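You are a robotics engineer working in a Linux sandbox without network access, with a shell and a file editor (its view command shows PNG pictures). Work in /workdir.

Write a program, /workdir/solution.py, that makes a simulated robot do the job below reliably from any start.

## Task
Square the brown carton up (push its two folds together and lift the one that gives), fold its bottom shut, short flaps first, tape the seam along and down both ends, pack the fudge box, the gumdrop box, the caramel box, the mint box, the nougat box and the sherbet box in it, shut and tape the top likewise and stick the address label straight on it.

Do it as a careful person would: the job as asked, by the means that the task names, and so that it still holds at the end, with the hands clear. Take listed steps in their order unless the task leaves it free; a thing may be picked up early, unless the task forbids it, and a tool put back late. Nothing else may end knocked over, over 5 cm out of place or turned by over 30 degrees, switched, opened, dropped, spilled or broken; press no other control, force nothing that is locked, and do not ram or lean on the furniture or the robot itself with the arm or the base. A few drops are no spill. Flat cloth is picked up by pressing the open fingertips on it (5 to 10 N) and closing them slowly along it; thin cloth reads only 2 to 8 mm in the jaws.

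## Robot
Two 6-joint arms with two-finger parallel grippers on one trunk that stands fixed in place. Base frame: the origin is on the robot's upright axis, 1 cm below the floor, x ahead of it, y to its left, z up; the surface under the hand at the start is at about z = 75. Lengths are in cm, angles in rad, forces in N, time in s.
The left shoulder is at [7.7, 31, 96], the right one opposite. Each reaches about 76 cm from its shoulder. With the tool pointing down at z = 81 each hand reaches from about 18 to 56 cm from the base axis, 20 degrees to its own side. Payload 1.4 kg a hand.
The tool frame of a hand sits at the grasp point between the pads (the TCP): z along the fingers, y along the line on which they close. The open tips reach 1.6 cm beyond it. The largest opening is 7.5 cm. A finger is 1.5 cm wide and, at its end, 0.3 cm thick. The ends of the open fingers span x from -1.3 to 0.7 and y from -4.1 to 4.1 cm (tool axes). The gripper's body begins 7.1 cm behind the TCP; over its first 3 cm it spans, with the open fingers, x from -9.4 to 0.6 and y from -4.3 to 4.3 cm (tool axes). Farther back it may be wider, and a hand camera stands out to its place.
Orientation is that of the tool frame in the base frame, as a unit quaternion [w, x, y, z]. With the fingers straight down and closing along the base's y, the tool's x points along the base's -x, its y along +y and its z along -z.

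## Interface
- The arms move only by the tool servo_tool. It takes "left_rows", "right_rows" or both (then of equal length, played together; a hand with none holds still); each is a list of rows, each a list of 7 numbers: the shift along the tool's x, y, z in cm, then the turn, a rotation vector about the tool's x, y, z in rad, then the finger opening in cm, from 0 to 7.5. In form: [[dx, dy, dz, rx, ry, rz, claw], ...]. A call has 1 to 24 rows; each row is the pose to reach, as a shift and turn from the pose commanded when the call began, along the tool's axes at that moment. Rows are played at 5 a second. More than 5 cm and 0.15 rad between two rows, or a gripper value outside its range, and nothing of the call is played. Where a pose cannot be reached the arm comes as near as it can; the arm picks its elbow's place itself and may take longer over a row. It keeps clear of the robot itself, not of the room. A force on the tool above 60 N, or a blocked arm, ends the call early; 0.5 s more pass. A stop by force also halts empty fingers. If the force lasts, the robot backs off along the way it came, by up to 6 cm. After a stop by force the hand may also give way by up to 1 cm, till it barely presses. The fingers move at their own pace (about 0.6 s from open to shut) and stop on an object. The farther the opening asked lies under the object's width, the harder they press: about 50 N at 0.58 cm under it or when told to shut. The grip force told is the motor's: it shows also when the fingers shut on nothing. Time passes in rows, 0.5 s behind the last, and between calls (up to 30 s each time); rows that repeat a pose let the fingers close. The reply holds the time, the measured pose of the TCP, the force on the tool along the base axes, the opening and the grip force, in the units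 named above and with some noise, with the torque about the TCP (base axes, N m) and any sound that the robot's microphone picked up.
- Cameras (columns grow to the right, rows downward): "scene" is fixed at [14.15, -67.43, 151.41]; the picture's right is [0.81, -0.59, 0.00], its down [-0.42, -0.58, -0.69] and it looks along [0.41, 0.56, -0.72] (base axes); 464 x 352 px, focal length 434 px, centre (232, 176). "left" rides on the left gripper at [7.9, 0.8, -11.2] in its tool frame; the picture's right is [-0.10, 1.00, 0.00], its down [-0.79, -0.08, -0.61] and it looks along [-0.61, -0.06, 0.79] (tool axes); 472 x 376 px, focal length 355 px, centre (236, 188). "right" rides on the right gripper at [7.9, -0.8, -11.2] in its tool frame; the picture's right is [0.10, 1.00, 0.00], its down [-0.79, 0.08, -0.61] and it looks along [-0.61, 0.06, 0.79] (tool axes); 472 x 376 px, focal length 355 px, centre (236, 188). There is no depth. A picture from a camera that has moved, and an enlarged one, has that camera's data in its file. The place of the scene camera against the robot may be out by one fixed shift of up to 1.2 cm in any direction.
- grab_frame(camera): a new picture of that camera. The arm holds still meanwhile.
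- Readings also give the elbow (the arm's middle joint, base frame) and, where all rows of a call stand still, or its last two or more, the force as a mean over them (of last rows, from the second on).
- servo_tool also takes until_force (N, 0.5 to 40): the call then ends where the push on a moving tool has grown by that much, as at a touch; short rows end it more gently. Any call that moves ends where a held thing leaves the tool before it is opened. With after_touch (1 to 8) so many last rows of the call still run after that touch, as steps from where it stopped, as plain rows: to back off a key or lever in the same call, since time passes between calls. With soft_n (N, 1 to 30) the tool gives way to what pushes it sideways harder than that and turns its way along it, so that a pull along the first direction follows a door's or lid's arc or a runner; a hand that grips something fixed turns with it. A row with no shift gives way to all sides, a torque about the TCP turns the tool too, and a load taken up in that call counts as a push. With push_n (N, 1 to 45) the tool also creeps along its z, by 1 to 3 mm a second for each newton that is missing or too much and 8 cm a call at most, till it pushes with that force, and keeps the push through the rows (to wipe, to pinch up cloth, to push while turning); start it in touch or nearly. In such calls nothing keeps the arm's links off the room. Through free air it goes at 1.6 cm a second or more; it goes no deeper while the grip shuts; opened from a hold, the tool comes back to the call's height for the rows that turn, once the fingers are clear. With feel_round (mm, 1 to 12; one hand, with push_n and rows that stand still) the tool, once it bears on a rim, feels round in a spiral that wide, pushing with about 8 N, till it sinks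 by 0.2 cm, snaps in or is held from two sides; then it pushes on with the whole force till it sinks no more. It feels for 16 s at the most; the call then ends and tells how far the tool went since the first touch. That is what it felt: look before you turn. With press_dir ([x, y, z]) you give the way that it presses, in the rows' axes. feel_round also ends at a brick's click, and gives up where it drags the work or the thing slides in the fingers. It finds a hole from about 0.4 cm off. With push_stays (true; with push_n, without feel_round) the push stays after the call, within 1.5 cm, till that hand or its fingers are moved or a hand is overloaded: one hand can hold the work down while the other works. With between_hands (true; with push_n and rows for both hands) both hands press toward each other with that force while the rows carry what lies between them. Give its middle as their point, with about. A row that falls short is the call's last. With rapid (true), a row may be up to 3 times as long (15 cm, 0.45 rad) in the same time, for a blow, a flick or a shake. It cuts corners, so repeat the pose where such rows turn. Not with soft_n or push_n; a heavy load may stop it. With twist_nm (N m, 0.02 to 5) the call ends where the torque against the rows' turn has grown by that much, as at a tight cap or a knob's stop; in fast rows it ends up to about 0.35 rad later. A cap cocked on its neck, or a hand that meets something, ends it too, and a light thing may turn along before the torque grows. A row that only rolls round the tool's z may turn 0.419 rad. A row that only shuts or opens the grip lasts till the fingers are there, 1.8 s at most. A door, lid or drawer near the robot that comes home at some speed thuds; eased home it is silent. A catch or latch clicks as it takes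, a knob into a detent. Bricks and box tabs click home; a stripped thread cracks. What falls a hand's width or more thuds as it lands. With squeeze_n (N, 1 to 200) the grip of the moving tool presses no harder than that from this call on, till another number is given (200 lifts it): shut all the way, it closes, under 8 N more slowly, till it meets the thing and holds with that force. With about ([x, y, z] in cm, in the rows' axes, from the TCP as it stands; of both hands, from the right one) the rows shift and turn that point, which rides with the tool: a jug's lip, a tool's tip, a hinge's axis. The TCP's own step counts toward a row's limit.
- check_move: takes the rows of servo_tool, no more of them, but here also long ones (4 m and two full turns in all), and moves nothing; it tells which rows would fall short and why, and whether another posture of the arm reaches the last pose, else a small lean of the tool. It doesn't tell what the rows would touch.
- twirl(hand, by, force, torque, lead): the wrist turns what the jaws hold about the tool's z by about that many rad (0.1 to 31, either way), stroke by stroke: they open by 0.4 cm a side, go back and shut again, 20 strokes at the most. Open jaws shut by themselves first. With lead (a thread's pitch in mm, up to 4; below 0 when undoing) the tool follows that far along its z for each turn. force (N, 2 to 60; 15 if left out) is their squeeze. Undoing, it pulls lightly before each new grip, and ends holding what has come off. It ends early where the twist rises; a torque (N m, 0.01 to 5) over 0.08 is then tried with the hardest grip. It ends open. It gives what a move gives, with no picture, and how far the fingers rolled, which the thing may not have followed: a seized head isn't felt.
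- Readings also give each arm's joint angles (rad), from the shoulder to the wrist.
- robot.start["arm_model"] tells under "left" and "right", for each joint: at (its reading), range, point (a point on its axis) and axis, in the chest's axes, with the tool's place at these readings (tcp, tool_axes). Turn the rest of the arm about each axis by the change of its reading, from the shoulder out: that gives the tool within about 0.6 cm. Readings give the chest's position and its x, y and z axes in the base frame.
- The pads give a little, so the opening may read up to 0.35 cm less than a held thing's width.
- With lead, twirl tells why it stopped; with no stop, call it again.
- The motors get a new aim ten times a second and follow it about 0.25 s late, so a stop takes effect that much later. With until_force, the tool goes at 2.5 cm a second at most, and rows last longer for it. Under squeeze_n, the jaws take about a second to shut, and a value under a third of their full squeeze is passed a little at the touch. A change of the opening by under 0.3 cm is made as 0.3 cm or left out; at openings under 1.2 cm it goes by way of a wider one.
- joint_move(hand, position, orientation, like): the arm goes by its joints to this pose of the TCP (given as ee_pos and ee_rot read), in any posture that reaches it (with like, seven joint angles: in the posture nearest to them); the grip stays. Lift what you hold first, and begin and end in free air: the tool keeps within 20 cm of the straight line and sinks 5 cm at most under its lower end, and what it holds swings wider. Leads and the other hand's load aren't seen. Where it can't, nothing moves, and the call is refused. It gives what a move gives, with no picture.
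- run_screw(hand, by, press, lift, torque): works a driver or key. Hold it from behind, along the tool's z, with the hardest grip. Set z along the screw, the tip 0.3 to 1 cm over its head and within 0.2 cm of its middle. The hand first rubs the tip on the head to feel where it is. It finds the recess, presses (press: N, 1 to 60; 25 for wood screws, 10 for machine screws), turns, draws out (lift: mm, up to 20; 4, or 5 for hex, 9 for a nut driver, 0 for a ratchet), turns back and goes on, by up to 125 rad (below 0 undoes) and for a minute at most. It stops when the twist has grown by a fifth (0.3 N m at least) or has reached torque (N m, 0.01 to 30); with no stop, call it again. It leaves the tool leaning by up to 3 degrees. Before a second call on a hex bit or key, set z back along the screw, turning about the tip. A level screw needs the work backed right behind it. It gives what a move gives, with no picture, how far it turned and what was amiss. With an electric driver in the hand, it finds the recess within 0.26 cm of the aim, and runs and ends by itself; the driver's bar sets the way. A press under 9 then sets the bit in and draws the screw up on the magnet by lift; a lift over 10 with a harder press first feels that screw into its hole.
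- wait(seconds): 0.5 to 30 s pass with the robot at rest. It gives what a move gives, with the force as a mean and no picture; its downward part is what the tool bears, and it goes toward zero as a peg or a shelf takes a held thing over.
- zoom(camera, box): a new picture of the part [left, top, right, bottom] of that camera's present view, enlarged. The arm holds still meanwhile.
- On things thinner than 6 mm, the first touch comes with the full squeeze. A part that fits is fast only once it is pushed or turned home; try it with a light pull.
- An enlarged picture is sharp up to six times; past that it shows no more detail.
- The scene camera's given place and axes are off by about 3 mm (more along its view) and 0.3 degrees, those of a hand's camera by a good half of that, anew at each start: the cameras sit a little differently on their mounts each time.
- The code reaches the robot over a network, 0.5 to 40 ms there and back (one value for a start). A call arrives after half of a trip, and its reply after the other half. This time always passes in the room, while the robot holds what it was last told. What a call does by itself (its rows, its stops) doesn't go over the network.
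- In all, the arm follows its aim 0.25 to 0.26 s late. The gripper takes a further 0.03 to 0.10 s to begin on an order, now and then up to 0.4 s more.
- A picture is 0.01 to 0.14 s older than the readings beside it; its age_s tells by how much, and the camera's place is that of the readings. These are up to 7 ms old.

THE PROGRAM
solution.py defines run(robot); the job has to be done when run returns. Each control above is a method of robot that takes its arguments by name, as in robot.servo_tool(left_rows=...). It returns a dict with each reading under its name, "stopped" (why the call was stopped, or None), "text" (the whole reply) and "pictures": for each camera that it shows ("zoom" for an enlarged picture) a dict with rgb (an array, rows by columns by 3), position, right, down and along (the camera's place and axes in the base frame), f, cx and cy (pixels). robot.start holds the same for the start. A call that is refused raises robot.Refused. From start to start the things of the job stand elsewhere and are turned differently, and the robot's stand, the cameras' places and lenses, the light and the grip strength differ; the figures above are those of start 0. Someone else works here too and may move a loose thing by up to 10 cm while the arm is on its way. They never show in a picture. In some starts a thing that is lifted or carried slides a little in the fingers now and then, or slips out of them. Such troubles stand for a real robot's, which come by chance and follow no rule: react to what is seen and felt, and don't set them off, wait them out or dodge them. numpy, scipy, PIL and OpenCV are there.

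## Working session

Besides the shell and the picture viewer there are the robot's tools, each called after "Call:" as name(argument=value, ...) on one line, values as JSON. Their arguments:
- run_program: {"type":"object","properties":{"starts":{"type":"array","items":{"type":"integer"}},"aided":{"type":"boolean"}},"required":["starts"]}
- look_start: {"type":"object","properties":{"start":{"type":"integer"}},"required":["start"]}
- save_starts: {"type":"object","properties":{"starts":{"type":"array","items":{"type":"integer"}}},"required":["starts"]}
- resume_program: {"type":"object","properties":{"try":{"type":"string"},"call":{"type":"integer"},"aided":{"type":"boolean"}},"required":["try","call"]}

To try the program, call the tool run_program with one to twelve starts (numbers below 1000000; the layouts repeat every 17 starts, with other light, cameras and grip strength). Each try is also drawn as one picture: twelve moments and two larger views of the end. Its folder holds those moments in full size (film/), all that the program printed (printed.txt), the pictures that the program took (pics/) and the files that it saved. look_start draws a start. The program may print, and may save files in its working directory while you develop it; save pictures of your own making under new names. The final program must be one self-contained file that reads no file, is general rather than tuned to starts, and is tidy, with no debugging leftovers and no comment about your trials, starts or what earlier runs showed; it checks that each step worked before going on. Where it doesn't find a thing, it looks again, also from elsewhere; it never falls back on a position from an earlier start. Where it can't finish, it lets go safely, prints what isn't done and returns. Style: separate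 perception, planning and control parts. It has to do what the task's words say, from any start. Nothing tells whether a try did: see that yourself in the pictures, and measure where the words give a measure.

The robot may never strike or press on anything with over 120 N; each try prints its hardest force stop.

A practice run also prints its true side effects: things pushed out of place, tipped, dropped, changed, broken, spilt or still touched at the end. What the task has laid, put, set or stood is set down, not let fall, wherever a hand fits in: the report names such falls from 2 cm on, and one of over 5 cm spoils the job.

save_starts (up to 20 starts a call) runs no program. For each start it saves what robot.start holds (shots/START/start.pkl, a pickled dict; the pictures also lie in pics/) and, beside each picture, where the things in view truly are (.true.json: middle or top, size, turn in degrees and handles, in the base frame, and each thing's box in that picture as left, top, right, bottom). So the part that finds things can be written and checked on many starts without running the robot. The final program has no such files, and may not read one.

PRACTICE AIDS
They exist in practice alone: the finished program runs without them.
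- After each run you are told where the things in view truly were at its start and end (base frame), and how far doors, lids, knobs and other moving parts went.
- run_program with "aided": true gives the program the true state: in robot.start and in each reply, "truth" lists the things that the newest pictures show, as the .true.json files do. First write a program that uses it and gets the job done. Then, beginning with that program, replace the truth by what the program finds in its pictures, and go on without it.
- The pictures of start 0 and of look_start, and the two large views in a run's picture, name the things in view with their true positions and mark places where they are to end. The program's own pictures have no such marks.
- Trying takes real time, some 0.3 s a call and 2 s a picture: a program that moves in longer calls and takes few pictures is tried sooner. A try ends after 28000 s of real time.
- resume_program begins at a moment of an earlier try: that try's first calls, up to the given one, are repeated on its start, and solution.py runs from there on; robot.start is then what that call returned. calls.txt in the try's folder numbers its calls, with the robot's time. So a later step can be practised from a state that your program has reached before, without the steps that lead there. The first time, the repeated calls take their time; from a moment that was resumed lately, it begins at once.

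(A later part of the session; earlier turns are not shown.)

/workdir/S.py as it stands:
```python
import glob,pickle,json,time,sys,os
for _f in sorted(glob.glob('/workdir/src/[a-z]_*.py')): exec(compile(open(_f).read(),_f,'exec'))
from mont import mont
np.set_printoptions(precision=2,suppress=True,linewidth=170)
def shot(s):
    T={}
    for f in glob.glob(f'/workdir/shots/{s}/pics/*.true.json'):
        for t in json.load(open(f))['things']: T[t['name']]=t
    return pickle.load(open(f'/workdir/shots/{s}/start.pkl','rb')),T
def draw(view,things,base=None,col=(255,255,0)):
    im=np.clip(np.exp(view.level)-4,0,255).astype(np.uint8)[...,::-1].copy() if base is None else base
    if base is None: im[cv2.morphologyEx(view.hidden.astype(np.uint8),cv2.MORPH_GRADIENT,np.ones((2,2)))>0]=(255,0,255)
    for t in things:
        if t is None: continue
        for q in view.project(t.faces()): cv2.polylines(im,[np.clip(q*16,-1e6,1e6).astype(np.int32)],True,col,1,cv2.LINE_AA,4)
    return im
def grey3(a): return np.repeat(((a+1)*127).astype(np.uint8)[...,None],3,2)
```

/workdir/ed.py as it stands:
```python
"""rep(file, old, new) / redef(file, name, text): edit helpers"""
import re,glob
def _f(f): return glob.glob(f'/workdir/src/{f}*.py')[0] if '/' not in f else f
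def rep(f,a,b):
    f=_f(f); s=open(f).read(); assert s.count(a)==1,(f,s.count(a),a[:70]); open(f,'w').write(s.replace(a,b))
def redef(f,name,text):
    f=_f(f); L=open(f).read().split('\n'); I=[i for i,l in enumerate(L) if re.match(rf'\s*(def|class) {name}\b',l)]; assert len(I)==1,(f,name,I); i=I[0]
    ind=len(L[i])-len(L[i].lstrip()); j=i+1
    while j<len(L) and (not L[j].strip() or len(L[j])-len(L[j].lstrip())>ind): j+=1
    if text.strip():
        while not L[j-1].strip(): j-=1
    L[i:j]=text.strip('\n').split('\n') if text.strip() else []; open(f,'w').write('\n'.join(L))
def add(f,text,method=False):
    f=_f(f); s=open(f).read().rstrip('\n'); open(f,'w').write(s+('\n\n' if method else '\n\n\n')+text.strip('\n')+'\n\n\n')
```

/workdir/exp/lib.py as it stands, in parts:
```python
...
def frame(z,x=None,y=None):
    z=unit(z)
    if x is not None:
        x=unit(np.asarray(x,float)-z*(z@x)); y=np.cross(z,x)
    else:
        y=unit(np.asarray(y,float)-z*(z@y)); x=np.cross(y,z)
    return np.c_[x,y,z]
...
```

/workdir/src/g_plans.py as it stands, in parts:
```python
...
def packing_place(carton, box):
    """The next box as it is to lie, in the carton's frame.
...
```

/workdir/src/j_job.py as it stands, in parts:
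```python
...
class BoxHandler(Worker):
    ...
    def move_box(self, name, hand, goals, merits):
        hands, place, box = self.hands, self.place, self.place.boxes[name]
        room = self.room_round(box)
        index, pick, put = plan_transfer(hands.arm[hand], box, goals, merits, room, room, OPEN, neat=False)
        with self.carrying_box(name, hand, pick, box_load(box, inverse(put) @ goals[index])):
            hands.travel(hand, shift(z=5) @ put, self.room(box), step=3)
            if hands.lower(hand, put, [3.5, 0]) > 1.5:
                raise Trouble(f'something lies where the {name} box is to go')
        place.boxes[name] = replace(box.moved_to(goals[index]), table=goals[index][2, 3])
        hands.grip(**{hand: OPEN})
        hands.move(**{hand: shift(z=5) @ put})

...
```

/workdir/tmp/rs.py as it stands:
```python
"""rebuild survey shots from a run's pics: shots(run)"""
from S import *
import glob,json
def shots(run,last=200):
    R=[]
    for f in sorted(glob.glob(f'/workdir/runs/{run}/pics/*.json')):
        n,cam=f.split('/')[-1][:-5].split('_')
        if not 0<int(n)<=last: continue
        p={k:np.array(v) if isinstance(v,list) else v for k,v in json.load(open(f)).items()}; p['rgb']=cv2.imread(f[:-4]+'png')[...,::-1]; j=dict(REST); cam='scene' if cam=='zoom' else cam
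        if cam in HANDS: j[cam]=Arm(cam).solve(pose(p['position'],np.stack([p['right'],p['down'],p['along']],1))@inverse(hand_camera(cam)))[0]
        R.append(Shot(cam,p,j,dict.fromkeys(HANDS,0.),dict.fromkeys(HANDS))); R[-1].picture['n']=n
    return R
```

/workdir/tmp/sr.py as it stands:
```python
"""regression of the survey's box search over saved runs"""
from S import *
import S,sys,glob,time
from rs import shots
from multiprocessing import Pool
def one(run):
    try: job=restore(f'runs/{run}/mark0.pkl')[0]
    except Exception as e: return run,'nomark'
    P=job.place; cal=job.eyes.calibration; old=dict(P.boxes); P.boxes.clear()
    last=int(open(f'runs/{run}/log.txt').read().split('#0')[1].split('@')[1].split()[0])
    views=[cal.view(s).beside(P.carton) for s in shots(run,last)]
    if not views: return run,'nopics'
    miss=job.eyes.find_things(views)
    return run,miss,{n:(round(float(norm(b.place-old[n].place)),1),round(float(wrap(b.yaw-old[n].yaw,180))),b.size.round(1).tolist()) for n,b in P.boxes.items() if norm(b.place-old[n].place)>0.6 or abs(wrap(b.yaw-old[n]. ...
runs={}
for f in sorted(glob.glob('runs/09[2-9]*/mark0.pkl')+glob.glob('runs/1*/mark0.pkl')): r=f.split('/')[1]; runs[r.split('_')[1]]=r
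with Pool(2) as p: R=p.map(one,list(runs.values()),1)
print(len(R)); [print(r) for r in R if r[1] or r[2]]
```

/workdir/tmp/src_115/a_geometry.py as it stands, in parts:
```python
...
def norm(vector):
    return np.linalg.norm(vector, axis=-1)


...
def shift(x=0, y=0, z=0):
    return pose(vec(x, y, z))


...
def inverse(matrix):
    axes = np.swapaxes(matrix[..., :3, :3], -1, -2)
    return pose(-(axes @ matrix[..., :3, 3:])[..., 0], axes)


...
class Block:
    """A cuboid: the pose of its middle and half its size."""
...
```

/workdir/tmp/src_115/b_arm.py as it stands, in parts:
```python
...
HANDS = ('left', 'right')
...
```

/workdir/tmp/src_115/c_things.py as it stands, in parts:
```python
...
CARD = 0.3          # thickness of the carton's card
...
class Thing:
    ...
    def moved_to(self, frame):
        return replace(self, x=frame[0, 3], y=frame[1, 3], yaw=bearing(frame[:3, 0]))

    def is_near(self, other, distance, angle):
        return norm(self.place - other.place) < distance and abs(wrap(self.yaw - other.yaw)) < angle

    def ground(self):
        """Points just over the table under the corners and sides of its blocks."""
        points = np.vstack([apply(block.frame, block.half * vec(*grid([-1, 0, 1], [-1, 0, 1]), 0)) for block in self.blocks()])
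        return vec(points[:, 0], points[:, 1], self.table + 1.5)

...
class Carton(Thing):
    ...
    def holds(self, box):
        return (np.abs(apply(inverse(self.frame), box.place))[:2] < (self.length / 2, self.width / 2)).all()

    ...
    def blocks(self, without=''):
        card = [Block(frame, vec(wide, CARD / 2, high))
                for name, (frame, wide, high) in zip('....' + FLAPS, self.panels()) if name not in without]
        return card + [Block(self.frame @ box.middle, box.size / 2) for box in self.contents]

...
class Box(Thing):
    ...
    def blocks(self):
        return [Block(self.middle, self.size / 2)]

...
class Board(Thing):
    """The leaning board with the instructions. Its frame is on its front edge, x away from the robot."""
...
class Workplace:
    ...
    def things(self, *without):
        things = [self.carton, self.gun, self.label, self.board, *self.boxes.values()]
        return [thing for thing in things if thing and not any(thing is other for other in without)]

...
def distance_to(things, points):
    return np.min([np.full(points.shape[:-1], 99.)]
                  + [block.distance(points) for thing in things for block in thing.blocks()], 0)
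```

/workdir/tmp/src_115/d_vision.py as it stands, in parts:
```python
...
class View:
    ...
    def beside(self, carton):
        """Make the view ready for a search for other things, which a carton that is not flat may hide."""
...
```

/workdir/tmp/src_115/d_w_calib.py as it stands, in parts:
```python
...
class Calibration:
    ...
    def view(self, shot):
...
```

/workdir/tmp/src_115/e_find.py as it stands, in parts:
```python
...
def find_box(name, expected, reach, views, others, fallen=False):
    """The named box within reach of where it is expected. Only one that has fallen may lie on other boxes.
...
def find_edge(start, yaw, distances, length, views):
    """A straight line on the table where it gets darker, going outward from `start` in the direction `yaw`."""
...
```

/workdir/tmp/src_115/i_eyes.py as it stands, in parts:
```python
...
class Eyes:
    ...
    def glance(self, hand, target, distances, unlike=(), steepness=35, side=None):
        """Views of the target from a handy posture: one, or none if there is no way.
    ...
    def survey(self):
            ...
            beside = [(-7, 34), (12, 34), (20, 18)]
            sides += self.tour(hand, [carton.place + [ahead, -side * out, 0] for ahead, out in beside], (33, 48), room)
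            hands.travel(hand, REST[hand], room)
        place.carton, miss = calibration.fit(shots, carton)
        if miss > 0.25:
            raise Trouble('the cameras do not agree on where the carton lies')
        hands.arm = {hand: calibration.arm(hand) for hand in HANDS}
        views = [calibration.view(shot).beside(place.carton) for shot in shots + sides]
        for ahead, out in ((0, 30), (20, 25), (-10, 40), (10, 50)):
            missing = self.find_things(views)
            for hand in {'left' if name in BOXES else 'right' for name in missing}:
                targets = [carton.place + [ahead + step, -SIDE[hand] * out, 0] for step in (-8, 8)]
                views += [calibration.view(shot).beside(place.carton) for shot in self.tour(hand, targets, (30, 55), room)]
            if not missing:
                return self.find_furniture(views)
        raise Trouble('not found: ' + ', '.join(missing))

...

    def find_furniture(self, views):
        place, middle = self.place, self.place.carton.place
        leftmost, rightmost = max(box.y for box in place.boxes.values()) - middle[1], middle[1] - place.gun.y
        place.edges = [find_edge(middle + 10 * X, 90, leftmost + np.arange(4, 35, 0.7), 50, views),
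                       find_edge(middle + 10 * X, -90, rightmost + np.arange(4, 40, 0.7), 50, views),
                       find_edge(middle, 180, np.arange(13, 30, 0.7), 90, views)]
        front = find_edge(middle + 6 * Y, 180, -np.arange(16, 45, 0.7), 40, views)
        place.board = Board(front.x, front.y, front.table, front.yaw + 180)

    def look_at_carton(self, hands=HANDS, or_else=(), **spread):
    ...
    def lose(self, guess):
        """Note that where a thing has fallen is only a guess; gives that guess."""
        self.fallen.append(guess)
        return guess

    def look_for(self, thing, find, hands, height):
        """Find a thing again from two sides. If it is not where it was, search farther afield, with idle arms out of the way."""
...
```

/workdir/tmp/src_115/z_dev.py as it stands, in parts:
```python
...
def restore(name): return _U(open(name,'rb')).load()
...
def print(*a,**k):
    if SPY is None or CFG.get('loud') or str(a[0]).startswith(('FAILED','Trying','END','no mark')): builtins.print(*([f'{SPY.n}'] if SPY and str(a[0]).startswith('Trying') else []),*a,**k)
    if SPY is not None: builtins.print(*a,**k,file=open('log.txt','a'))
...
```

View /workdir/tmp/m.png

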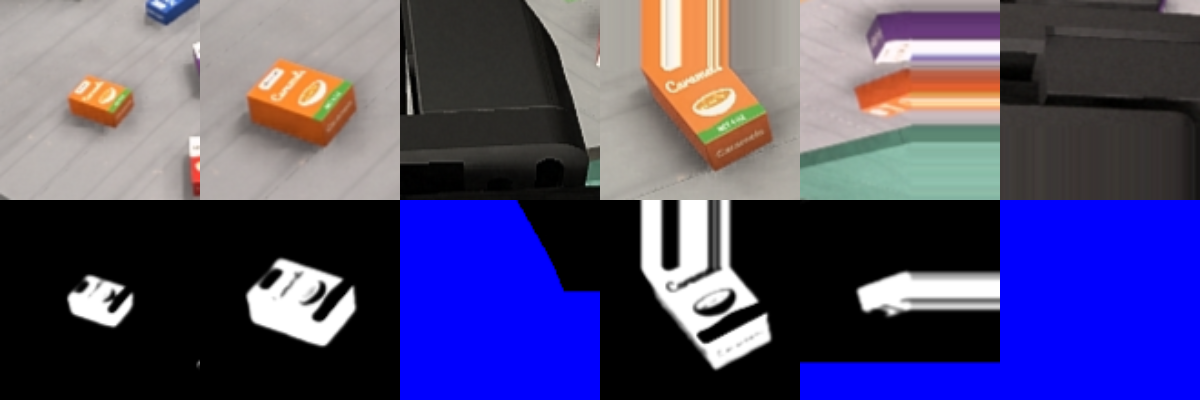

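```bash
cd /workdir && ./show Board Workplace lose until persist let_go; sed -n 8,14p src/i_eyes.py; ./show Packer
```

```text
# c_things.py
class Board(Thing):
    """The leaning board with the instructions. Its frame is on its front edge, x away from the robot."""

    def blocks(self):
        return [Block(self.frame @ rot_y(28) @ shift(10, 0, 15), vec(10, 26, 15)),
                Block(self.frame @ shift(30, 0, 40), vec(10, 90, 40))]
# c_things.py
class Workplace:
    """Where everything was last seen. The table's edges have their x pointing off it."""
    carton: Carton = None
    gun: Gun = None
    label: Label = None
    board: Board = None
    boxes: dict = field(default_factory=dict)
    edges: list = field(default_factory=list)

    table = property(lambda self: self.carton.table)

    def things(self, *without):
        things = [self.carton, self.gun, self.label, self.board, *self.boxes.values()]
        return [thing for thing in things if thing and not any(thing is other for other in without)]

    def inside_edges(self, points):
        return np.min([(edge.place - points) @ edge.way(1, 0, 0) for edge in self.edges], 0)
# i_eyes.py
    def lose(self, guess):
        """Note that where a thing has fallen is only a guess; gives that guess."""
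        self.fallen.append(guess)
        return guess
# j_job.py
    def until(self, done, act, look=lambda: None, tries=3):
        """Act and look until the check is met; after trouble, let go and begin again from what is then seen."""
        trouble = None
        for _ in range(tries):
            if done():
                return
            try:
                act()
            except Trouble as caught:
                trouble = caught
                print(f'Trying again: {trouble}')
                self.let_go()
            look()
        if not done():
            raise trouble or Trouble('it did not work in several tries')
# j_job.py
    def persist(self, act):
        """The same for an action that checks itself; gives its result."""
        results = []
        self.until(lambda: results, lambda: results.append(act()))
        return results[0]
# j_job.py
    def let_go(self, which=HANDS):
        """Stop pushing, open the fingers and draw the hands back. A hand that still carries something keeps it."""
        hands = self.hands
        for hand in which:
            if hands.load[hand] is None:
                with contextlib.suppress(Trouble):
                    hands.move(**{hand: hands.tool(hand)})
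                    if hands.opening(hand) > 0.1 or hands.pinching[hand]:
                        hands.grip(**{hand: min(OPEN, hands.opening(hand) + 3)})
                    hands.draw_back(hand, 6, UP - 2 * hands.tool(hand)[:3, 2])
                hands.pinching[hand] = hands.holding_down[hand] = False
    def __init__(self, hands, place):
        self.hands, self.place = hands, place
        self.calibration = Calibration()
        self.overview = None
        self.doubted = []       # things as they were believed to lie when a picture spoke against it
        self.fallen = []        # things as they are guessed to lie after they slipped out of a hand

# j_job.py
class Packer(BoxHandler):
    """Puts the boxes into the carton with the left hand."""

    def plan_packing(self, box, packed):
        """The hand leans toward the middle, as the open fingers are wider than the box."""
        arm, carton = self.hands.arm['left'], self.place.carton
        release, panels = box.size[1] + 0.8, carton.blocks()[:8]
        tilt, turn, closer = grid([-6, -3, 0, 3, 6, 9, 12], [0, 180], [0, 0.35, 0.7] if packed.x < 3 else [0])
        goals = (carton.frame @ packed.frame @ shift(closer, 0, 0.3 + 0.07 * np.abs(tilt))
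                 @ rot_x(7 * np.sign(packed.y)) @ rot_y(tilt) @ rot_z(turn))
        room, entrance = (self.room(box, carton).plus(panels[::2], spare=0.2).plus(panels[1::2], spare=vec(0, spare, 0.3))
                          for spare in ((0.7, 1) if packed.x < 3 else (2, 2)))
        index, pick, put = plan_transfer(arm, box, goals, -0.006 * np.abs(tilt) - 0.15 * closer,
                                         self.room_round(box), room, release, neat=True)
        load = box_load(box, inverse(put) @ goals[index])
        return pick, load, plan_entry(arm, carton, put, max(1.8, 4.4 - packed.table), entrance, release), put

    def pack_box(self, name):
        hands, place = self.hands, self.place
        box = self.eyes.look_at_box(name)
        if place.carton.holds(box):
            return
        packed = packing_place(place.carton, box)
        try:
            pick, load, entry, put = self.plan_packing(box, packed)
        except NoWay:
            self.fetch_box(name, busy_ground(self.packing_area()))
            return
        with self.carrying_box(name, 'left', pick, load):
            hands.travel('left', entry[0], self.room(box), step=3)
            hands.move(left=entry[1:], step=1.5)
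            put = pose(place_of(entry[-1] - hands.tool('left')) * [1, 1, 0.5]) @ put
            hands.move(left=put, step=0.8)
        place.boxes[name] = replace(box.moved_to(place.carton.frame @ packed.frame), table=place.table + packed.table)
        hands.grip(left=hands.opening('left') + 1)
        hands.move(left=[shift(z=2) @ put, *entry[-2::-1]], step=2)

    def pack(self, name):
        place = self.place
        self.until(lambda: place.carton.holds(place.boxes[name]) and place.boxes[name] not in self.eyes.fallen,
                   lambda: self.pack_box(name), tries=8)
        box = place.boxes.pop(name)
        place.carton = replace(place.carton, contents=(*place.carton.contents, packing_place(place.carton, box)))
        self.eyes.look_at_carton(['left'], x=1, y=1, yaw=3)
```

```bash
cd /workdir && ./show packing_place holds plan_entry glance; grep -n "^PACK" -A3 src/*.py; sed -n 62,85p src/c_things.py; grep -h -B3 -A6 "left the tool" runs/11[2-5]*/log.txt | grep "left hand" | wc -l
```

```text
# g_plans.py
def packing_place(carton, box):
    """The next box as it is to lie, in the carton's frame.

    The right end takes two stacks of two, and the two lowest boxes go before them. The left end stays
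    empty, so that its flap can be pushed far in.
    """
    count, (length, width, _) = len(carton.contents), box.size
    side = (1, -1, -1, 1, 1, -1)[count]
    right_end = carton.length / 2 - 0.5
    if count in (1, 3):
        right_end -= carton.contents[0].size[0] + (1.5 if side > 0 else 0.9)
    packed = replace(box, x=right_end - length / 2, y=side * (width / 2 + 0.6), table=2 * CARD, yaw=0)
    if count < 4:
        return packed
    under = carton.contents[1 - side]
    return replace(packed, x=packed.x - 0.4, y=max(packed.y, under.y, key=abs), table=under.table + under.size[2])
# c_things.py
    def holds(self, box):
        return (np.abs(apply(inverse(self.frame), box.place))[:2] < (self.length / 2, self.width / 2)).all()
# h_control.py
    def holds(self, hand):
        """Whether the fingers, told once more to shut, still meet something thick."""
        self.play({hand: [self.order[hand]] * 8})
        return self.opening(hand) > 1
# g_plans.py
def plan_entry(arm, carton, put, drop, room, gap):
    """Poses that lead from above the open flaps down to `drop` over the pose at which a box is set down."""
    local = inverse(carton.frame) @ shift(z=drop) @ put
    along, across, pitch = grid(np.arange(-1, 5) - local[0, 3], [0.5, 0.8], np.arange(-15, 41, 5))
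    rise = carton.rim + carton.flap + 4.5 - local[2, 3]
    paths = np.stack([carton.frame @ pose(place_of(local) + part * vec(along, -across * local[1, 3], rise))
                      @ rot_y(-pitch * part ** 2) @ pose(axes=local[:3, :3]) for part in np.linspace(1, 0, 7)], 1)
    comfort = rate_paths(arm, paths, room, gap, 0) + rate_paths(arm, paths[:, :-2], room, 0)
    return paths[best_of(comfort - 0.002 * np.abs(pitch), 'get into the carton')]
# i_eyes.py
    def glance(self, hand, target, distances, unlike=(), steepness=35, side=None):
        """Views of the target from a handy posture: one, or none if there is no way.

        If it can, the camera keeps away from the views `unlike`, and on the given `side` of the target.
        """
        hands, room = self.hands, room_of(self.place)
        if hands.busy(hand) or hands.load[hand] is not None:
            return []
        arm, (middles, radii) = hands.arm[hand], hands.balls(OTHER[hand])
        room = replace(room, balls=(middles, radii - 3.5 * hands.busy(OTHER[hand])))
        joints = viewpoints(hand, arm, target, distances, room, steepness)
        if not len(joints):
            return []
        cost = norm((joints - hands.joints(hand)) * [1.5, 1, 1, 1, 1, 0.7])
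        sights = unit(place_of(arm.tool(joints) @ hand_camera(hand)) - target)
        if side is not None:
            cost += 8 * norm(sights - unit(side))
        for view in unlike:
            cost += 6 * ramp(norm(sights - unit(place_of(view.frame) - target)), 0.6, 0)
        middles, radii = arm.balls(joints, 0)
        scene_line = np.linspace(target, place_of(self.overview.frame), 20)
        cost += 3 * ramp((cdist(middles.reshape(-1, 3), scene_line).min(1).reshape(-1, len(radii)) - radii).min(1), 16, 0)
        for index in np.argsort(cost)[:3]:
            with contextlib.suppress(Trouble):
                hands.travel(hand, joints[index], room)
                hands.grip(**{hand: OPEN})
                return [self.view(hand)]
        return []
class Carton(Thing):
    """The carton. Its frame is on the table under its middle, x along its length to the right.

    The flap angles are those of the end that is worked on, from 0 (open) to 90 (shut). That end is
    on top, or faces the robot while the carton is lying.
    """
    corner: float = 2.          # angle between the walls: 0 flat, 90 square
    N: float = 0.
    R: float = 0.
    F: float = 0.
    L: float = 0.
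    lying: bool = True
    other_end_shut: bool = False
    contents: tuple = ()        # boxes, in the carton's frame

    length = property(lambda self: 24.0 * self.scale)       # inside measures
    width = property(lambda self: 17.0 * self.scale)
    wall = property(lambda self: 10.1 * self.scale)
    flap = property(lambda self: self.width / 2)
    rim = property(lambda self: self.wall + (CARD / 2 if self.other_end_shut else self.flap))
    top = property(lambda self: self.rim + CARD / 2)        # of the shut long flaps
    end = property(lambda self: self.length / 2 + CARD)     # x of the right wall's outside

    def span(self, name):
58
```

```bash
cd /workdir && grep -n "contents" src/*.py | cut -c1-190; ./show beside best_views distance_to around; sed -n 143,153p src/c_things.py; grep -n "def steps" -A26 src/j_job.py
```

```text
src/c_things.py:75:    contents: tuple = ()        # boxes, in the carton's frame
src/c_things.py:135:        return card + [Block(self.frame @ box.middle, box.size / 2) for box in self.contents]
src/g_plans.py:493:    count, (length, width, _) = len(carton.contents), box.size
src/g_plans.py:497:        right_end -= carton.contents[0].size[0] + (1.5 if side > 0 else 0.9)
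src/g_plans.py:501:    under = carton.contents[1 - side]
src/j_job.py:273:        place.carton = replace(place.carton, contents=(*place.carton.contents, packing_place(place.carton, box)))
src/j_job.py:568:            if carton.contents:
src/j_job.py:572:        return self.shift_standing(plan_slide, spot, 9 if carton.contents else 6)
src/j_job.py:893:        spot, slips = self.top_spot if self.place.carton.contents else self.spot, iter((2.2, 3, np.inf, np.inf, np.inf))
# d_vision.py
    def beside(self, carton):
        """Make the view ready for a search for other things, which a carton that is not flat may hide."""
        seen = apply(inverse(self.frame), carton.faces())
        mask = beyond_outline(seen, self.rays(self.lattice()).reshape(-1, 3)) < 1 / norm(seen).mean()
        self.may_be_carton = mask.reshape(self.hidden.shape)
        if carton.corner > 8:
            ground = apply(inverse(self.frame), self.on_level(self.lattice().reshape(-1, 2), carton.table + 1))
            self.hidden = self.hidden | (cv2.dilate(covered(seen, ground).reshape(self.hidden.shape).astype(np.uint8), np.ones((9, 9))) > 0)
        return self
# e_find.py
def best_views(thing, views, most=5):
    """The views that show the thing whole and largest."""
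    corners = thing.faces().reshape(-1, 3)

    def worth(view):
        pixels = view.project(corners)
        share = (view.shows(pixels) & ~view.sample(view.hidden, pixels)).mean()
        return (share - 0.55) * min(10., view.focal / norm(place_of(view.frame) - thing.place))

    return [view for view in sorted(views, key=worth)[::-1][:most] if worth(view) > 0]
# c_things.py
def distance_to(things, points):
    return np.min([np.full(points.shape[:-1], 99.)]
                  + [block.distance(points) for thing in things for block in thing.blocks()], 0)
# e_find.py
def around(thing, reach, step, yaws):
    """Guesses within reach of a thing."""
    offsets = np.arange(-reach, reach + 0.1, step)
    x, y, yaw = grid(thing.x + offsets, thing.y + offsets, thing.yaw + np.asarray(yaws))
    return replace(thing, x=x, y=y, yaw=yaw)
class Box(Thing):
    """A box of sweets, with x along its longer side on the table."""
    shape: tuple = (7.5, 5., 3.)

    size = property(lambda self: np.multiply.outer(self.scale, self.shape))
    middle = property(lambda self: self.frame @ shift(z=self.size[..., 2] / 2))
    footing = property(lambda self: (np.zeros(3), self.size[0] / 2))     # middle and radius of where it rubs on the table

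    def blocks(self):
        return [Block(self.middle, self.size / 2)]

981:    def steps(self):
982-        return [('look over the table', self.survey),
983-                ('lay the tape gun ready', self.ready_gun),
984-                ('make room for the carton', self.gather_boxes),
985-                ('square the carton up', self.square_up),
986-                ('stand it bottom up', self.stand_bottom_up),
987-                ('fold the short bottom flaps', self.fold_short_bottom_flaps),
988-                ('fold the long bottom flaps', self.fold_long_bottom_flaps),
989-                ('tape the bottom', self.tape),
990-                ('lay the carton on its side', self.lay_on_side),
991-                ('stand it on its bottom', self.stand_on_bottom),
992-                ('spread the top flaps', self.spread_flaps),
993-                *((f'pack the {name} box', lambda name=name: self.pack(name)) for name in BOXES),
994-                ('fold the short top flaps', self.fold_short_top_flaps),
995-                ('fold the long top flaps', self.fold_long_top_flaps),
996-                ('tape the top', self.tape),
997-                ('stick the label on', self.label),
998-                ('put the tape gun back', self.return_gun),
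999-                ('take the hands clear', self.clear_hands)]
1000-
1001-
1002-def run(robot):
1003-    job = Job(robot)
1004-    steps = job.steps()
1005-    for index, (_, step) in enumerate(steps):
1006-        try:
1007-            step()
```

```bash
cd /workdir && export PYTHONPATH=$PYTHONPATH:.:tmp OMP_NUM_THREADS=1 OPENBLAS_NUM_THREADS=1; cat > tmp/e.py <<'E'
from ed import *
rep('c_','''    contents: tuple = ()        # boxes, in the carton's frame
''','''    contents: tuple = ()        # boxes in their places, in the carton's frame
    strays: tuple = ()          # boxes that have fallen in somewhere else
''')
rep('c_','''        return card + [Block(self.frame @ box.middle, box.size / 2) for box in self.contents]
''','''        return card + [block for box in self.boxes() for block in box.blocks()]

    def boxes(self):
        return [box.set_at(self.frame @ box.frame) for box in self.contents + self.strays]
''')
rep('c_','''    def is_near(self''','''    def set_at(self, frame):
        """The same, and at the frame's height."""
        return replace(self.moved_to(frame), table=frame[2, 3])

    def is_near(self''')
redef('g_','packing_place','''def packing_place(carton, box):
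    """The next box as it is to lie, in the carton's frame.

    The right end takes two stacks of two, and the two lowest boxes go before them. The left end stays
    empty, so that its flap can be pushed far in. Where a box has fallen in, the next is laid on it.
    """
    count, (length, width, _) = len(carton.contents), box.size
    side = (1, -1, -1, 1, 1, -1)[count]
    right_end = carton.length / 2 - 0.5
    if count in (1, 3):
        right_end -= carton.contents[0].size[0] + (1.5 if side > 0 else 0.9)
    packed = replace(box, x=right_end - length / 2, y=side * (width / 2 + 0.6), table=2 * CARD, yaw=0)
    if count >= 4:
        under = carton.contents[1 - side]
        packed = replace(packed, x=packed.x - 0.4, y=max(packed.y, under.y, key=abs), table=under.top)
    tops = [stray.top for stray in carton.strays if distance_to([stray], packed.ground()).min() < 0.5]
    return replace(packed, table=max([packed.table, *tops]))
''')
rep('c_','''    footing = property(lambda self: (np.zeros(3)''','''    top = property(lambda self: self.table + self.size[2])
    footing = property(lambda self: (np.zeros(3)''')
rep('j_','''replace(box.moved_to(goals[index]), table=goals[index][2, 3])''','''box.set_at(goals[index])''')
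rep('j_','''replace(box.moved_to(place.carton.frame @ packed.frame), table=place.table + packed.table)''','''box.set_at(place.carton.frame @ packed.frame)''')
rep('j_','''        box = place.boxes.pop(name)
        place.carton = replace(place.carton, contents=(*place.carton.contents, packing_place(place.carton, box)))
''','''        carton, box = place.carton, place.boxes.pop(name)
        box = box.set_at(inverse(carton.frame) @ box.frame)
        if norm(box.place - packing_place(carton, box).place) < 2:
            place.carton = replace(carton, contents=(*carton.contents, box))
        else:
            place.carton = replace(carton, strays=(*carton.strays, box))
''')
rep('i_','''        for ahead, out in ((0, 30), (20, 25)''','''        front = find_edge(place.carton.place + 6 * Y, 180, -np.arange(16, 45, 0.7), 40, views)
        place.board = Board(front.x, front.y, front.table, front.yaw + 180)
        for ahead, out in ((0, 30), (20, 25)''')
rep('i_','''                return self.find_furniture(views)''','''                return self.find_edges(views)''')
rep('i_','''    def find_furniture(self, views):''','''    def find_edges(self, views):''')
rep('i_','''        front = find_edge(middle + 6 * Y, 180, -np.arange(16, 45, 0.7), 40, views)
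        place.board = Board(front.x, front.y, front.table, front.yaw + 180)
''','')
redef('i_','look_at_box','''    def look_into_carton(self, name):
        """The named box, if it lies in the open carton."""
        carton, views = self.place.carton, []
        for _ in range(3):
            views += self.glance('left', carton.place, (32, 46), views, steepness=62)
        found = find_box(name, self.place.boxes[name].set_at(carton.frame @ shift(z=2 * CARD)), 11,
                         [view.beside(carton) for view in views], carton.boxes(), fallen=True)
        return found if found and carton.holds(found) else None

    def look_at_box(self, name):
        """If it is not found, it will next be looked for on another part of the table."""
        place, box = self.place, self.place.boxes[name]
        if box.table > place.table + 1.5:
            box = self.lose(replace(box, table=place.table))
        fallen, others = box in self.fallen, place.things(place.boxes[name])
        inside = fallen and place.carton.other_end_shut and norm(box.place - place.carton.place) < 18 and self.look_into_carton(name)
        try:
            place.boxes[name] = inside or self.look_for(box, lambda reach, views: find_box(name, box, reach, views, others, fallen),
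                                                        HANDS if box.y < 5 else ('left', 'left'), 0)
        except Trouble:
            place.boxes[name] = self.lose(replace(box, x=50, y=next(self.table_parts)))
            raise
        return place.boxes[name]
''')
rep('i_','''        self.fallen = []        # things as they are guessed to lie after they slipped out of a hand
''','''        self.fallen = []        # things as they are guessed to lie after they slipped out of a hand
        self.table_parts = itertools.cycle((30, 0, -30))
''')
E
python tmp/e.py; ./build; sed -n 118,140p src/c_things.py; grep -n "other_end_shut" src/*.py | cut -c1-170; grep -n "find_furniture" -r src tmp/*.py *.py | head; cat tmp/extras; cat src/z_dev.py | sed -n 1,200p | grep -n "look_at" | cut -c1-200
```

```text
    def flap_frame(self, name, angle=None):
        return self.hinge(name) @ rot_x(-np.asarray(getattr(self, name) if angle is None else angle))

    def panels(self):
        """Frame, half width and half height of the four walls and then of the four flaps."""
        heights = [self.rim if name in 'NF' else self.rim - 1.5 * CARD for name in FLAPS]
        walls = [(self.hinge(name) @ shift(z=-height / 2), self.span(name) / 2, height / 2)
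                 for name, height in zip(FLAPS, heights)]
        return walls + [(self.flap_frame(name) @ shift(z=self.flap / 2), self.span(name) / 2 - CARD, self.flap / 2)
                        for name in FLAPS]

    def faces(self):
        outsides = [apply(frame, vec(wide, CARD / 2, high)[..., None, :] * CORNERS[FACES[2]])
                    for frame, wide, high in self.panels()]
        if self.other_end_shut and not self.lying:
            outsides.append(apply(self.frame, rectangle(self.length, self.width)))
        return np.stack(np.broadcast_arrays(*outsides), -3)

    def blocks(self, without=''):
        card = [Block(frame, vec(wide, CARD / 2, high))
                for name, (frame, wide, high) in zip('....' + FLAPS, self.panels()) if name not in without]
        return card + [block for box in self.boxes() for block in box.blocks()]
src/c_things.py:78:    other_end_shut: bool = False
src/c_things.py:86:    rim = property(lambda self: self.wall + (CARD / 2 if self.other_end_shut else self.flap))
src/c_things.py:103:        return replace(self, lying=not self.lying, other_end_shut=not self.lying, **dict.fromkeys(FLAPS, 90. * self.lying))
src/c_things.py:133:        if self.other_end_shut and not self.lying:
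src/e_find.py:48:    spread = dict(x=1.5, y=1.5, yaw=4, corner=0.05 if expected.other_end_shut else 3.5)
src/e_find.py:237:    return (tape_depths(replace(carton, lying=False, other_end_shut=False), views)[3:-3] > 0.15).sum() > 4
src/g_plans.py:59:    spots = Carton(x, y, place.table, yaw, place.carton.scale, corner=90, L=-16 * upright, lying=False, other_end_shut=upright)
src/g_plans.py:116:    goals = replace(spot, x=x, y=y, yaw=yaw, lying=True, other_end_shut=True)
src/i_eyes.py:192:        inside = fallen and place.carton.other_end_shut and norm(box.place - place.carton.place) < 18 and self.look_into_carton(name)
src/z_dev.py:40:    m,yaw,tilt,A=t; m=apply(JOB.dev['G'],m); end='t' if JOB.place.carton.other_end_shut else 'b'
tmp/e.py:51:rep('i_','''                return self.find_furniture(views)''','''                return self.find_edges(views)''')
tmp/e.py:52:rep('i_','''    def find_furniture(self, views):''','''    def find_edges(self, views):''')

55:_wrap(Eyes,'look_at_carton',_seen)
67:for _n in ('look_at_carton','look_at_box','look_at_gun','look_at_label','look_at_laid_label','look_at_tape','look_at_roller'): _logged(_n)
104:_around(Eyes,'look_at_roller',None,lambda s,r,*a:gun_in_hand('seen %s'%r.round(1)))
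128:_around(Eyes,'look_at_laid_label',None,_lab); _around(Eyes,'look_at_label',None,_lab)
131:_around(Eyes,'look_at_box',None,_box)
```

```bash
cd /workdir && export PYTHONPATH=$PYTHONPATH:.:tmp OMP_NUM_THREADS=1 OPENBLAS_NUM_THREADS=1; cat > tmp/e.py <<'E'
from ed import *
rep('c_','''        return card + [block for box in self.boxes() for block in box.blocks()]

    def boxes(self):
        return [box.set_at(self.frame @ box.frame) for box in self.contents + self.strays]
''','''        return card + [Block(self.frame @ box.middle, box.size / 2) for box in self.contents + self.strays]
''')
rep('i_','''        found = find_box(name, self.place.boxes[name].set_at(carton.frame @ shift(z=2 * CARD)), 11,
                         [view.beside(carton) for view in views], carton.boxes(), fallen=True)
''','''        expected = self.place.boxes[name].set_at(carton.frame @ shift(z=2 * CARD))
        packed = [box.set_at(carton.frame @ box.frame) for box in carton.contents]
        found = find_box(name, expected, 11, [view.beside(carton) for view in views], packed, fallen=True)
''')
E
python tmp/e.py; ./build; (python tmp/sr.py > tmp/o1 2>&1 &) ; python tmp/tv.py 115 2>&1 | tail -5; cat tmp/tv.py | head -30
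```

```text
"""unwrapped seam pictures from tape looks: tv.py RUN.."""
from S import *
import sys,glob
rows=[]
for a in sys.argv[1:]:
  for p in sorted(glob.glob(f'runs/{a}*/look*.pkl')):
    d=restore(p)
    if d['name']!='look_at_tape': continue
    c=d['before'].carton; V=[d['cal'].view(s) for s in d['shots']]; parts=[]; k=7
    for face in (-1,0,1):
        u=np.arange(0,9,1/k) if face else np.arange(-c.end,c.end,1/k); w=np.arange(5.5,-5.5,-1/k); U,W=np.meshgrid(u[::-1] if face<0 else u,w)
        P=c.point(face*c.end+0*U,W,c.top-U) if face else c.point(U,W,c.top+0*U); n=c.way(face,0,0) if face else UP
        best=None
        for v in V:
            px=v.project(P.reshape(-1,3)); s=(v.shows(px)&~v.sample(v.hidden,px)).mean()*min(.6,unit(place_of(v.frame)-P.mean((0,1)))@n)
            if best is None or s>best[0]: best=s,v,px
        s,v,px=best; im=np.clip(np.exp(v.sample(v.level,px))-4,0,255).reshape(P.shape); im=im*min(3,170/np.median(im[...,0]))*(s>0)
        parts+=[np.clip(im,0,255).astype(np.uint8)[...,::-1],np.full((len(w),1,3),255,np.uint8)]
    im=np.hstack(parts+[np.zeros((len(w),6,3),np.uint8)]).copy(); im=cv2.resize(im,(300,77)); cv2.putText(im,p[5:8]+':'+p[14:].replace('/look',' ')[:-4],(70,11),0,.36,(255,255,255)); rows.append(np.vstack([im,im[:2]*0]))
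rows+=[rows[0]*0]*(-len(rows)%5)
cv2.imwrite('tmp/m.png',np.vstack([np.hstack(rows[i:i+5]) for i in range(0,len(rows),5)]))
```

View /workdir/tmp/m.png

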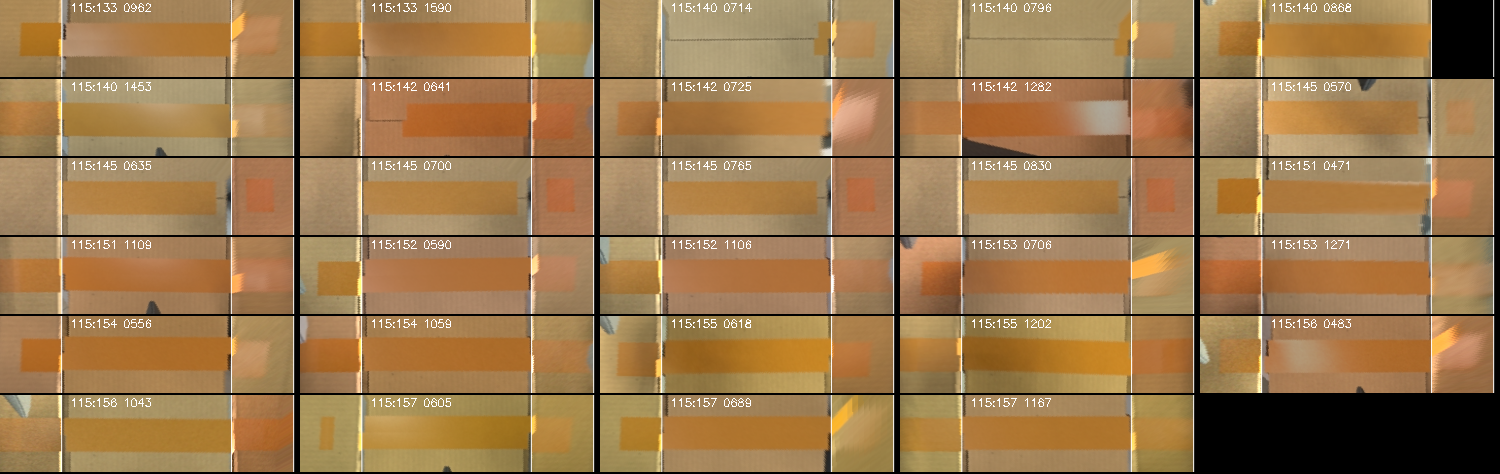

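```bash
cd /workdir && export PYTHONPATH=$PYTHONPATH:.:tmp OMP_NUM_THREADS=1 OPENBLAS_NUM_THREADS=1; cat > tmp/q.py <<'E'
from S import *
for r in (151,152,153,154,155,156,157,145,142,150):
    P=restore(f'runs/115_start{r}/mark0.pkl')[0].place; print(r%17,round(P.carton.x,1),round(P.carton.y,1),[round(v) for v in P.boxes['fudge'].place])
E
python tmp/q.py; sed -n 132,166p src/z_dev.py | cut -c1-220; cat build; sleep 200; cat tmp/o1
```

```text
15 34.1 -4.7 [32, 30, 75]
16 42.1 -9.8 [35, 20, 74]
0 46.1 -21.3 [39, 13, 75]
1 46.3 -12.5 [43, 35, 74]
2 33.3 -13.2 [20, 21, 75]
3 50.6 9.4 [41, 35, 75]
4 39.9 -17.8 [31, 8, 75]
9 46.7 -16.2 [37, 11, 74]
6 42.5 -12.1 [28, 18, 74]
14 49.5 -11.4 [53, 23, 74]
def _packed(s,r,n):
    c=true_carton(SPY.fresh)
    if c: print('  ',SPY.n,'in:',*[f"{k[0]}{np.round(apply(inverse(pose(c[0])@rot_z(c[1])),t['centre']),1)}{wrap(t['yaw']+90-c[1],180):.0f}/{t['tilt']}" for k in BOXES for t in [SPY.fresh.get(k+' box')] if t and k not in
_around(Packer,'pack',None,_packed)
def run(robot):
    global SPY,JOB
    SPY=Spy(robot); first=0; key=lambda r:[r['clock'],r['left_ee_pos'],r['right_ee_pos']]
    if robot.start['clock']>0:
        import glob
        for f in sorted(glob.glob('/workdir/runs/*/mark*.json'))[::-1]:
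            k=json.load(open(f))
            if abs(k[0]-robot.start['clock'])<4 and np.allclose(k[1:],key(robot.start)[1:],atol=.5): break
        else: print('no mark',key(robot.start)); return
        JOB,first,SPY.n,T=restore(f[:-4]+'pkl'); SPY.truth={**T,**SPY.truth}; N=Job(SPY)
        JOB.hands.__dict__.setdefault('sent',dict(JOB.hands.order))
        for a,b in ((JOB,N),(JOB.hands,N.hands),(JOB.eyes,N.eyes),(JOB.place,N.place)): a.__dict__.update({**b.__dict__,**a.__dict__})
    else: JOB=Job(SPY); JOB.dev={}
    for i,(what,step) in enumerate(JOB.steps()):
        if i<first: continue
        t0=time.process_time()
        try: step()
        except Exception as e:
            print('FAILED',what,SPY.n,repr(e),' < '.join(f'{f.name}:{f.lineno}' for f in traceback.extract_tb(e.__traceback__)[::-1][:5])); save('fail.pkl',JOB)
            if 'G' in JOB.dev: dbg('end')
            return
        print(f'#{i} {what[:14]} @{SPY.n} {time.process_time()-t0:.0f}s'); save(f'mark{i}.pkl',(JOB,i+1,SPY.n,SPY.truth)); json.dump(key(JOB.hands.reading),open(f'mark{i}.json','w'))
        if i>=CFG.get('until',99): return
    if 'G' in JOB.dev: summary()


def tips():
    t=true_carton(SPY.fresh); h=JOB.hands
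    return ' '.join(str(np.round(h.fingertip(k)[2]-JOB.place.table,1)) for k in HANDS)+' z%.1f'%(apply(JOB.dev['G'],t[0])[2]-JOB.place.table)+' inK '+' '.join(str(np.round(true_carton.R.T@(apply(inverse(JOB.dev['G']),h.f


#!/bin/bash
# ./build [final | extra files]
cd /workdir
if [ "$1" = final ]; then cat src/[a-y]_*.py > solution.py; else cat src/[a-z]_*.py "$@" > solution.py; fi
echo "$@" > tmp/extras; python3 -m py_compile solution.py
```

```bash
cd /workdir && grep -v "let_go\|draw_back\|sync" runs/115_start153/log.txt | awk '/^#1 /{f=1} /^#2 /{exit} f' | grep -n "nougat\|Trying\|drag_box\|tow\|gripped\|lower" | sed -n '18,75p' | cut -c1-130; cat tmp/o1
```

```text
25:   172 . drag_box:8 | r tip -32.5 1.2 6.9 lag -0.1 -0.2 0.0 F -1 -0 -2 g0.0/36
26:   188 nougat (73.7,-2.4,-69) [7.9 4.4 2.7] (array([ 0.4, -0.3, -0. ]), 2, [4.5, 8.1, 2.8])
27:   191 . drag_box:5 | l tip -22.2 25.1 3.7 lag -0.7 -2.2 -5.3 F 0 1 4 g0.0/38
28:   193 . drag_box:7 | l tip -33.1 -1.9 0.4 lag -0.2 -0.3 -0.7 F 0 1 0 g0.0/39
29:   194 . drag_box:8 | l tip -32.6 -0.3 6.6 lag 0.0 0.2 0.1 F 1 1 -2 g0.0/38
30:   213 nougat (72.4,-1.9,-72) [7.8 4.4 2.7] (array([ 0.4, -0.4, -0. ]), -1, [4.5, 8.1, 2.8])
31:   220 nougat (72.6,-1.4,-69) [8.1 4.5 2.8] (array([0.5, 0.1, 0. ]), 2, [4.5, 8.1, 2.8])
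32:   226 . lower:4 | r tip -18.4 27.3 2.9 lag -0.1 0.2 0.8 F 1 -4 2 g0.0/37
33:   227 . lower:4 | r tip -18.5 27.7 1.8 lag 0.0 0.0 0.1 F 1 -4 2 g0.0/38
35:   237 nougat (71.5,5.8,-70) [8.1 4.5 2.8] (array([0.2, 0.7, 0. ]), 1, [4.5, 8.1, 2.8])
36:   241 . lower:4 | l tip -30.9 21.8 4.3 lag -0.1 -0.0 0.2 F -0 1 0 g7.5/0
37:   242 . lower:4 | l tip -30.6 23.2 4.2 lag -0.5 -1.5 -3.0 F -0 -1 3 g7.5/0
38:Trying again: the fingers do not catch the nougat box
39:   254 nougat (71.6,5.0,-71) [7.9 4.4 2.7] (array([ 0.3, -0.1, -0. ]), 0, [4.5, 8.1, 2.8])
40:   257 . lower:4 | l tip -30.6 22.0 4.3 lag -0.1 -0.3 0.2 F 0 4 0 g7.5/0
41:   258 . lower:4 | l tip -30.5 23.0 4.1 lag -0.3 -1.6 -2.9 F 0 4 3 g7.5/0
42:Trying again: the fingers do not catch the nougat box
43:   271 nougat (71.9,5.3,-71) [8.3 4.6 2.9] (array([0.6, 0.2, 0.1]), 0, [4.5, 8.1, 2.8])
44:   275 . lower:4 | l tip -31.3 21.9 4.4 lag 0.1 0.1 0.1 F 1 -0 1 g7.5/0
45:   276 . lower:4 | l tip -30.6 23.6 4.4 lag -0.4 -1.6 -3.3 F 0 -1 4 g7.5/0
46:Trying again: the fingers do not catch the nougat box
47:   288 nougat (71.6,4.9,-72) [7.9 4.4 2.8] (array([ 0.3, -0.1, -0. ]), -2, [4.5, 8.1, 2.8])
48:   294 . lower:4 | r tip -24.6 25.1 3.1 lag 0.1 0.3 0.6 F 3 -4 3 g0.0/39
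49:   295 . lower:4 | r tip -24.8 25.9 2.8 lag 0.4 -0.2 -1.1 F 4 -6 4 g0.0/38
51:   305 nougat (72.4,11.2,-78) [8.1 4.5 2.8] (array([ 0.6, -0.4,  0. ]), -1, [4.5, 8.1, 2.8])
52:   309 . lower:4 | l tip -36.9 22.3 4.5 lag -0.2 -0.5 0.1 F 0 2 1 g7.5/0
53:   310 . lower:4 | l tip -37.0 23.1 4.3 lag -0.2 -1.8 -3.2 F -0 7 3 g7.5/0
54:Trying again: the fingers do not catch the nougat box
55:   322 nougat (72.3,11.4,-79) [8.  4.4 2.8] (array([ 0.5, -0.2, -0. ]), -2, [4.5, 8.1, 2.8])
56:   326 . lower:4 | l tip -31.9 18.5 3.7 lag 0.1 0.0 0.0 F -1 -0 2 g0.0/38
57:   327 . lower:4 | l tip -31.8 18.6 1.5 lag 0.0 -0.0 -0.3 F -1 -6 4 g0.0/38
59:   337 nougat (76.9,13.5,-40) [7.9 4.4 2.8] (array([ 0.5, -0.4, -0. ]), 0, [4.5, 8.1, 2.8])
60:   340 . lower:4 | l tip -43.7 25.6 3.2 lag -0.0 0.2 0.5 F -0 -3 1 g0.0/38
61:   341 . lower:4 | l tip -43.7 26.2 2.5 lag -0.0 -0.3 -0.8 F -0 -8 3 g0.0/39
63:   351 nougat (76.8,11.8,-31) [7.9 4.4 2.8] (array([ 0.3, -0.2, -0. ]), -1, [4.5, 8.1, 2.8])
64:   355 . drag_box:5 | l tip -36.7 26.2 3.2 lag -0.4 -2.5 -4.8 F -1 -6 5 g0.0/35
65:   357 . drag_box:7 | l tip -29.2 -1.6 0.2 lag -0.0 -0.6 -0.7 F 0 2 -0 g0.0/34
66:   358 . drag_box:8 | l tip -28.5 0.1 6.6 lag -0.1 0.2 0.1 F 1 2 -4 g0.0/34
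67:   377 nougat (74.6,11.4,-26) [7.9 4.4 2.8] (array([ 0.6, -0.2, -0. ]), 1, [4.5, 8.1, 2.8])
68:   380 . lower:4 | l tip -36.5 23.0 4.2 lag -0.0 0.4 1.5 F 1 3 -1 g7.5/0
69:   381 . lower:4 | l tip -36.4 23.5 6.3 lag -0.1 0.0 0.2 F 0 -3 1 g7.5/0
70:   382 . lower:4 | l tip -36.7 23.5 4.1 lag 0.1 0.2 0.6 F -1 0 1 g7.5/0
71:   383 . lower:4 | l tip -36.3 23.8 1.8 lag -0.1 -0.1 -0.3 F -1 -3 2 g7.5/0
72:   400 gripped [(4.59, 3.4), (0.0, 38.5)]
74:   403 . lower:4 | l tip -61.6 -17.9 3.7 lag -0.3 0.8 0.7 F 1 1 0 g4.5/3
75:   404 . lower:4 | l tip -62.3 -16.4 1.6 lag 0.1 0.2 -0.0 F 3 -2 4 g4.5/3
78:   417 . drag_box:5 | l tip -54.2 13.5 3.3 lag 0.0 -1.8 -2.7 F 1 -4 6 g0.0/38
79:   418 . drag_box:7 | l tip -50.1 -0.8 0.4 lag -0.1 0.1 0.2 F -0 3 -0 g0.0/39
80:   419 . drag_box:8 | l tip -50.5 2.1 6.9 lag -0.1 -0.0 0.1 F 0 1 -2 g0.0/38
```

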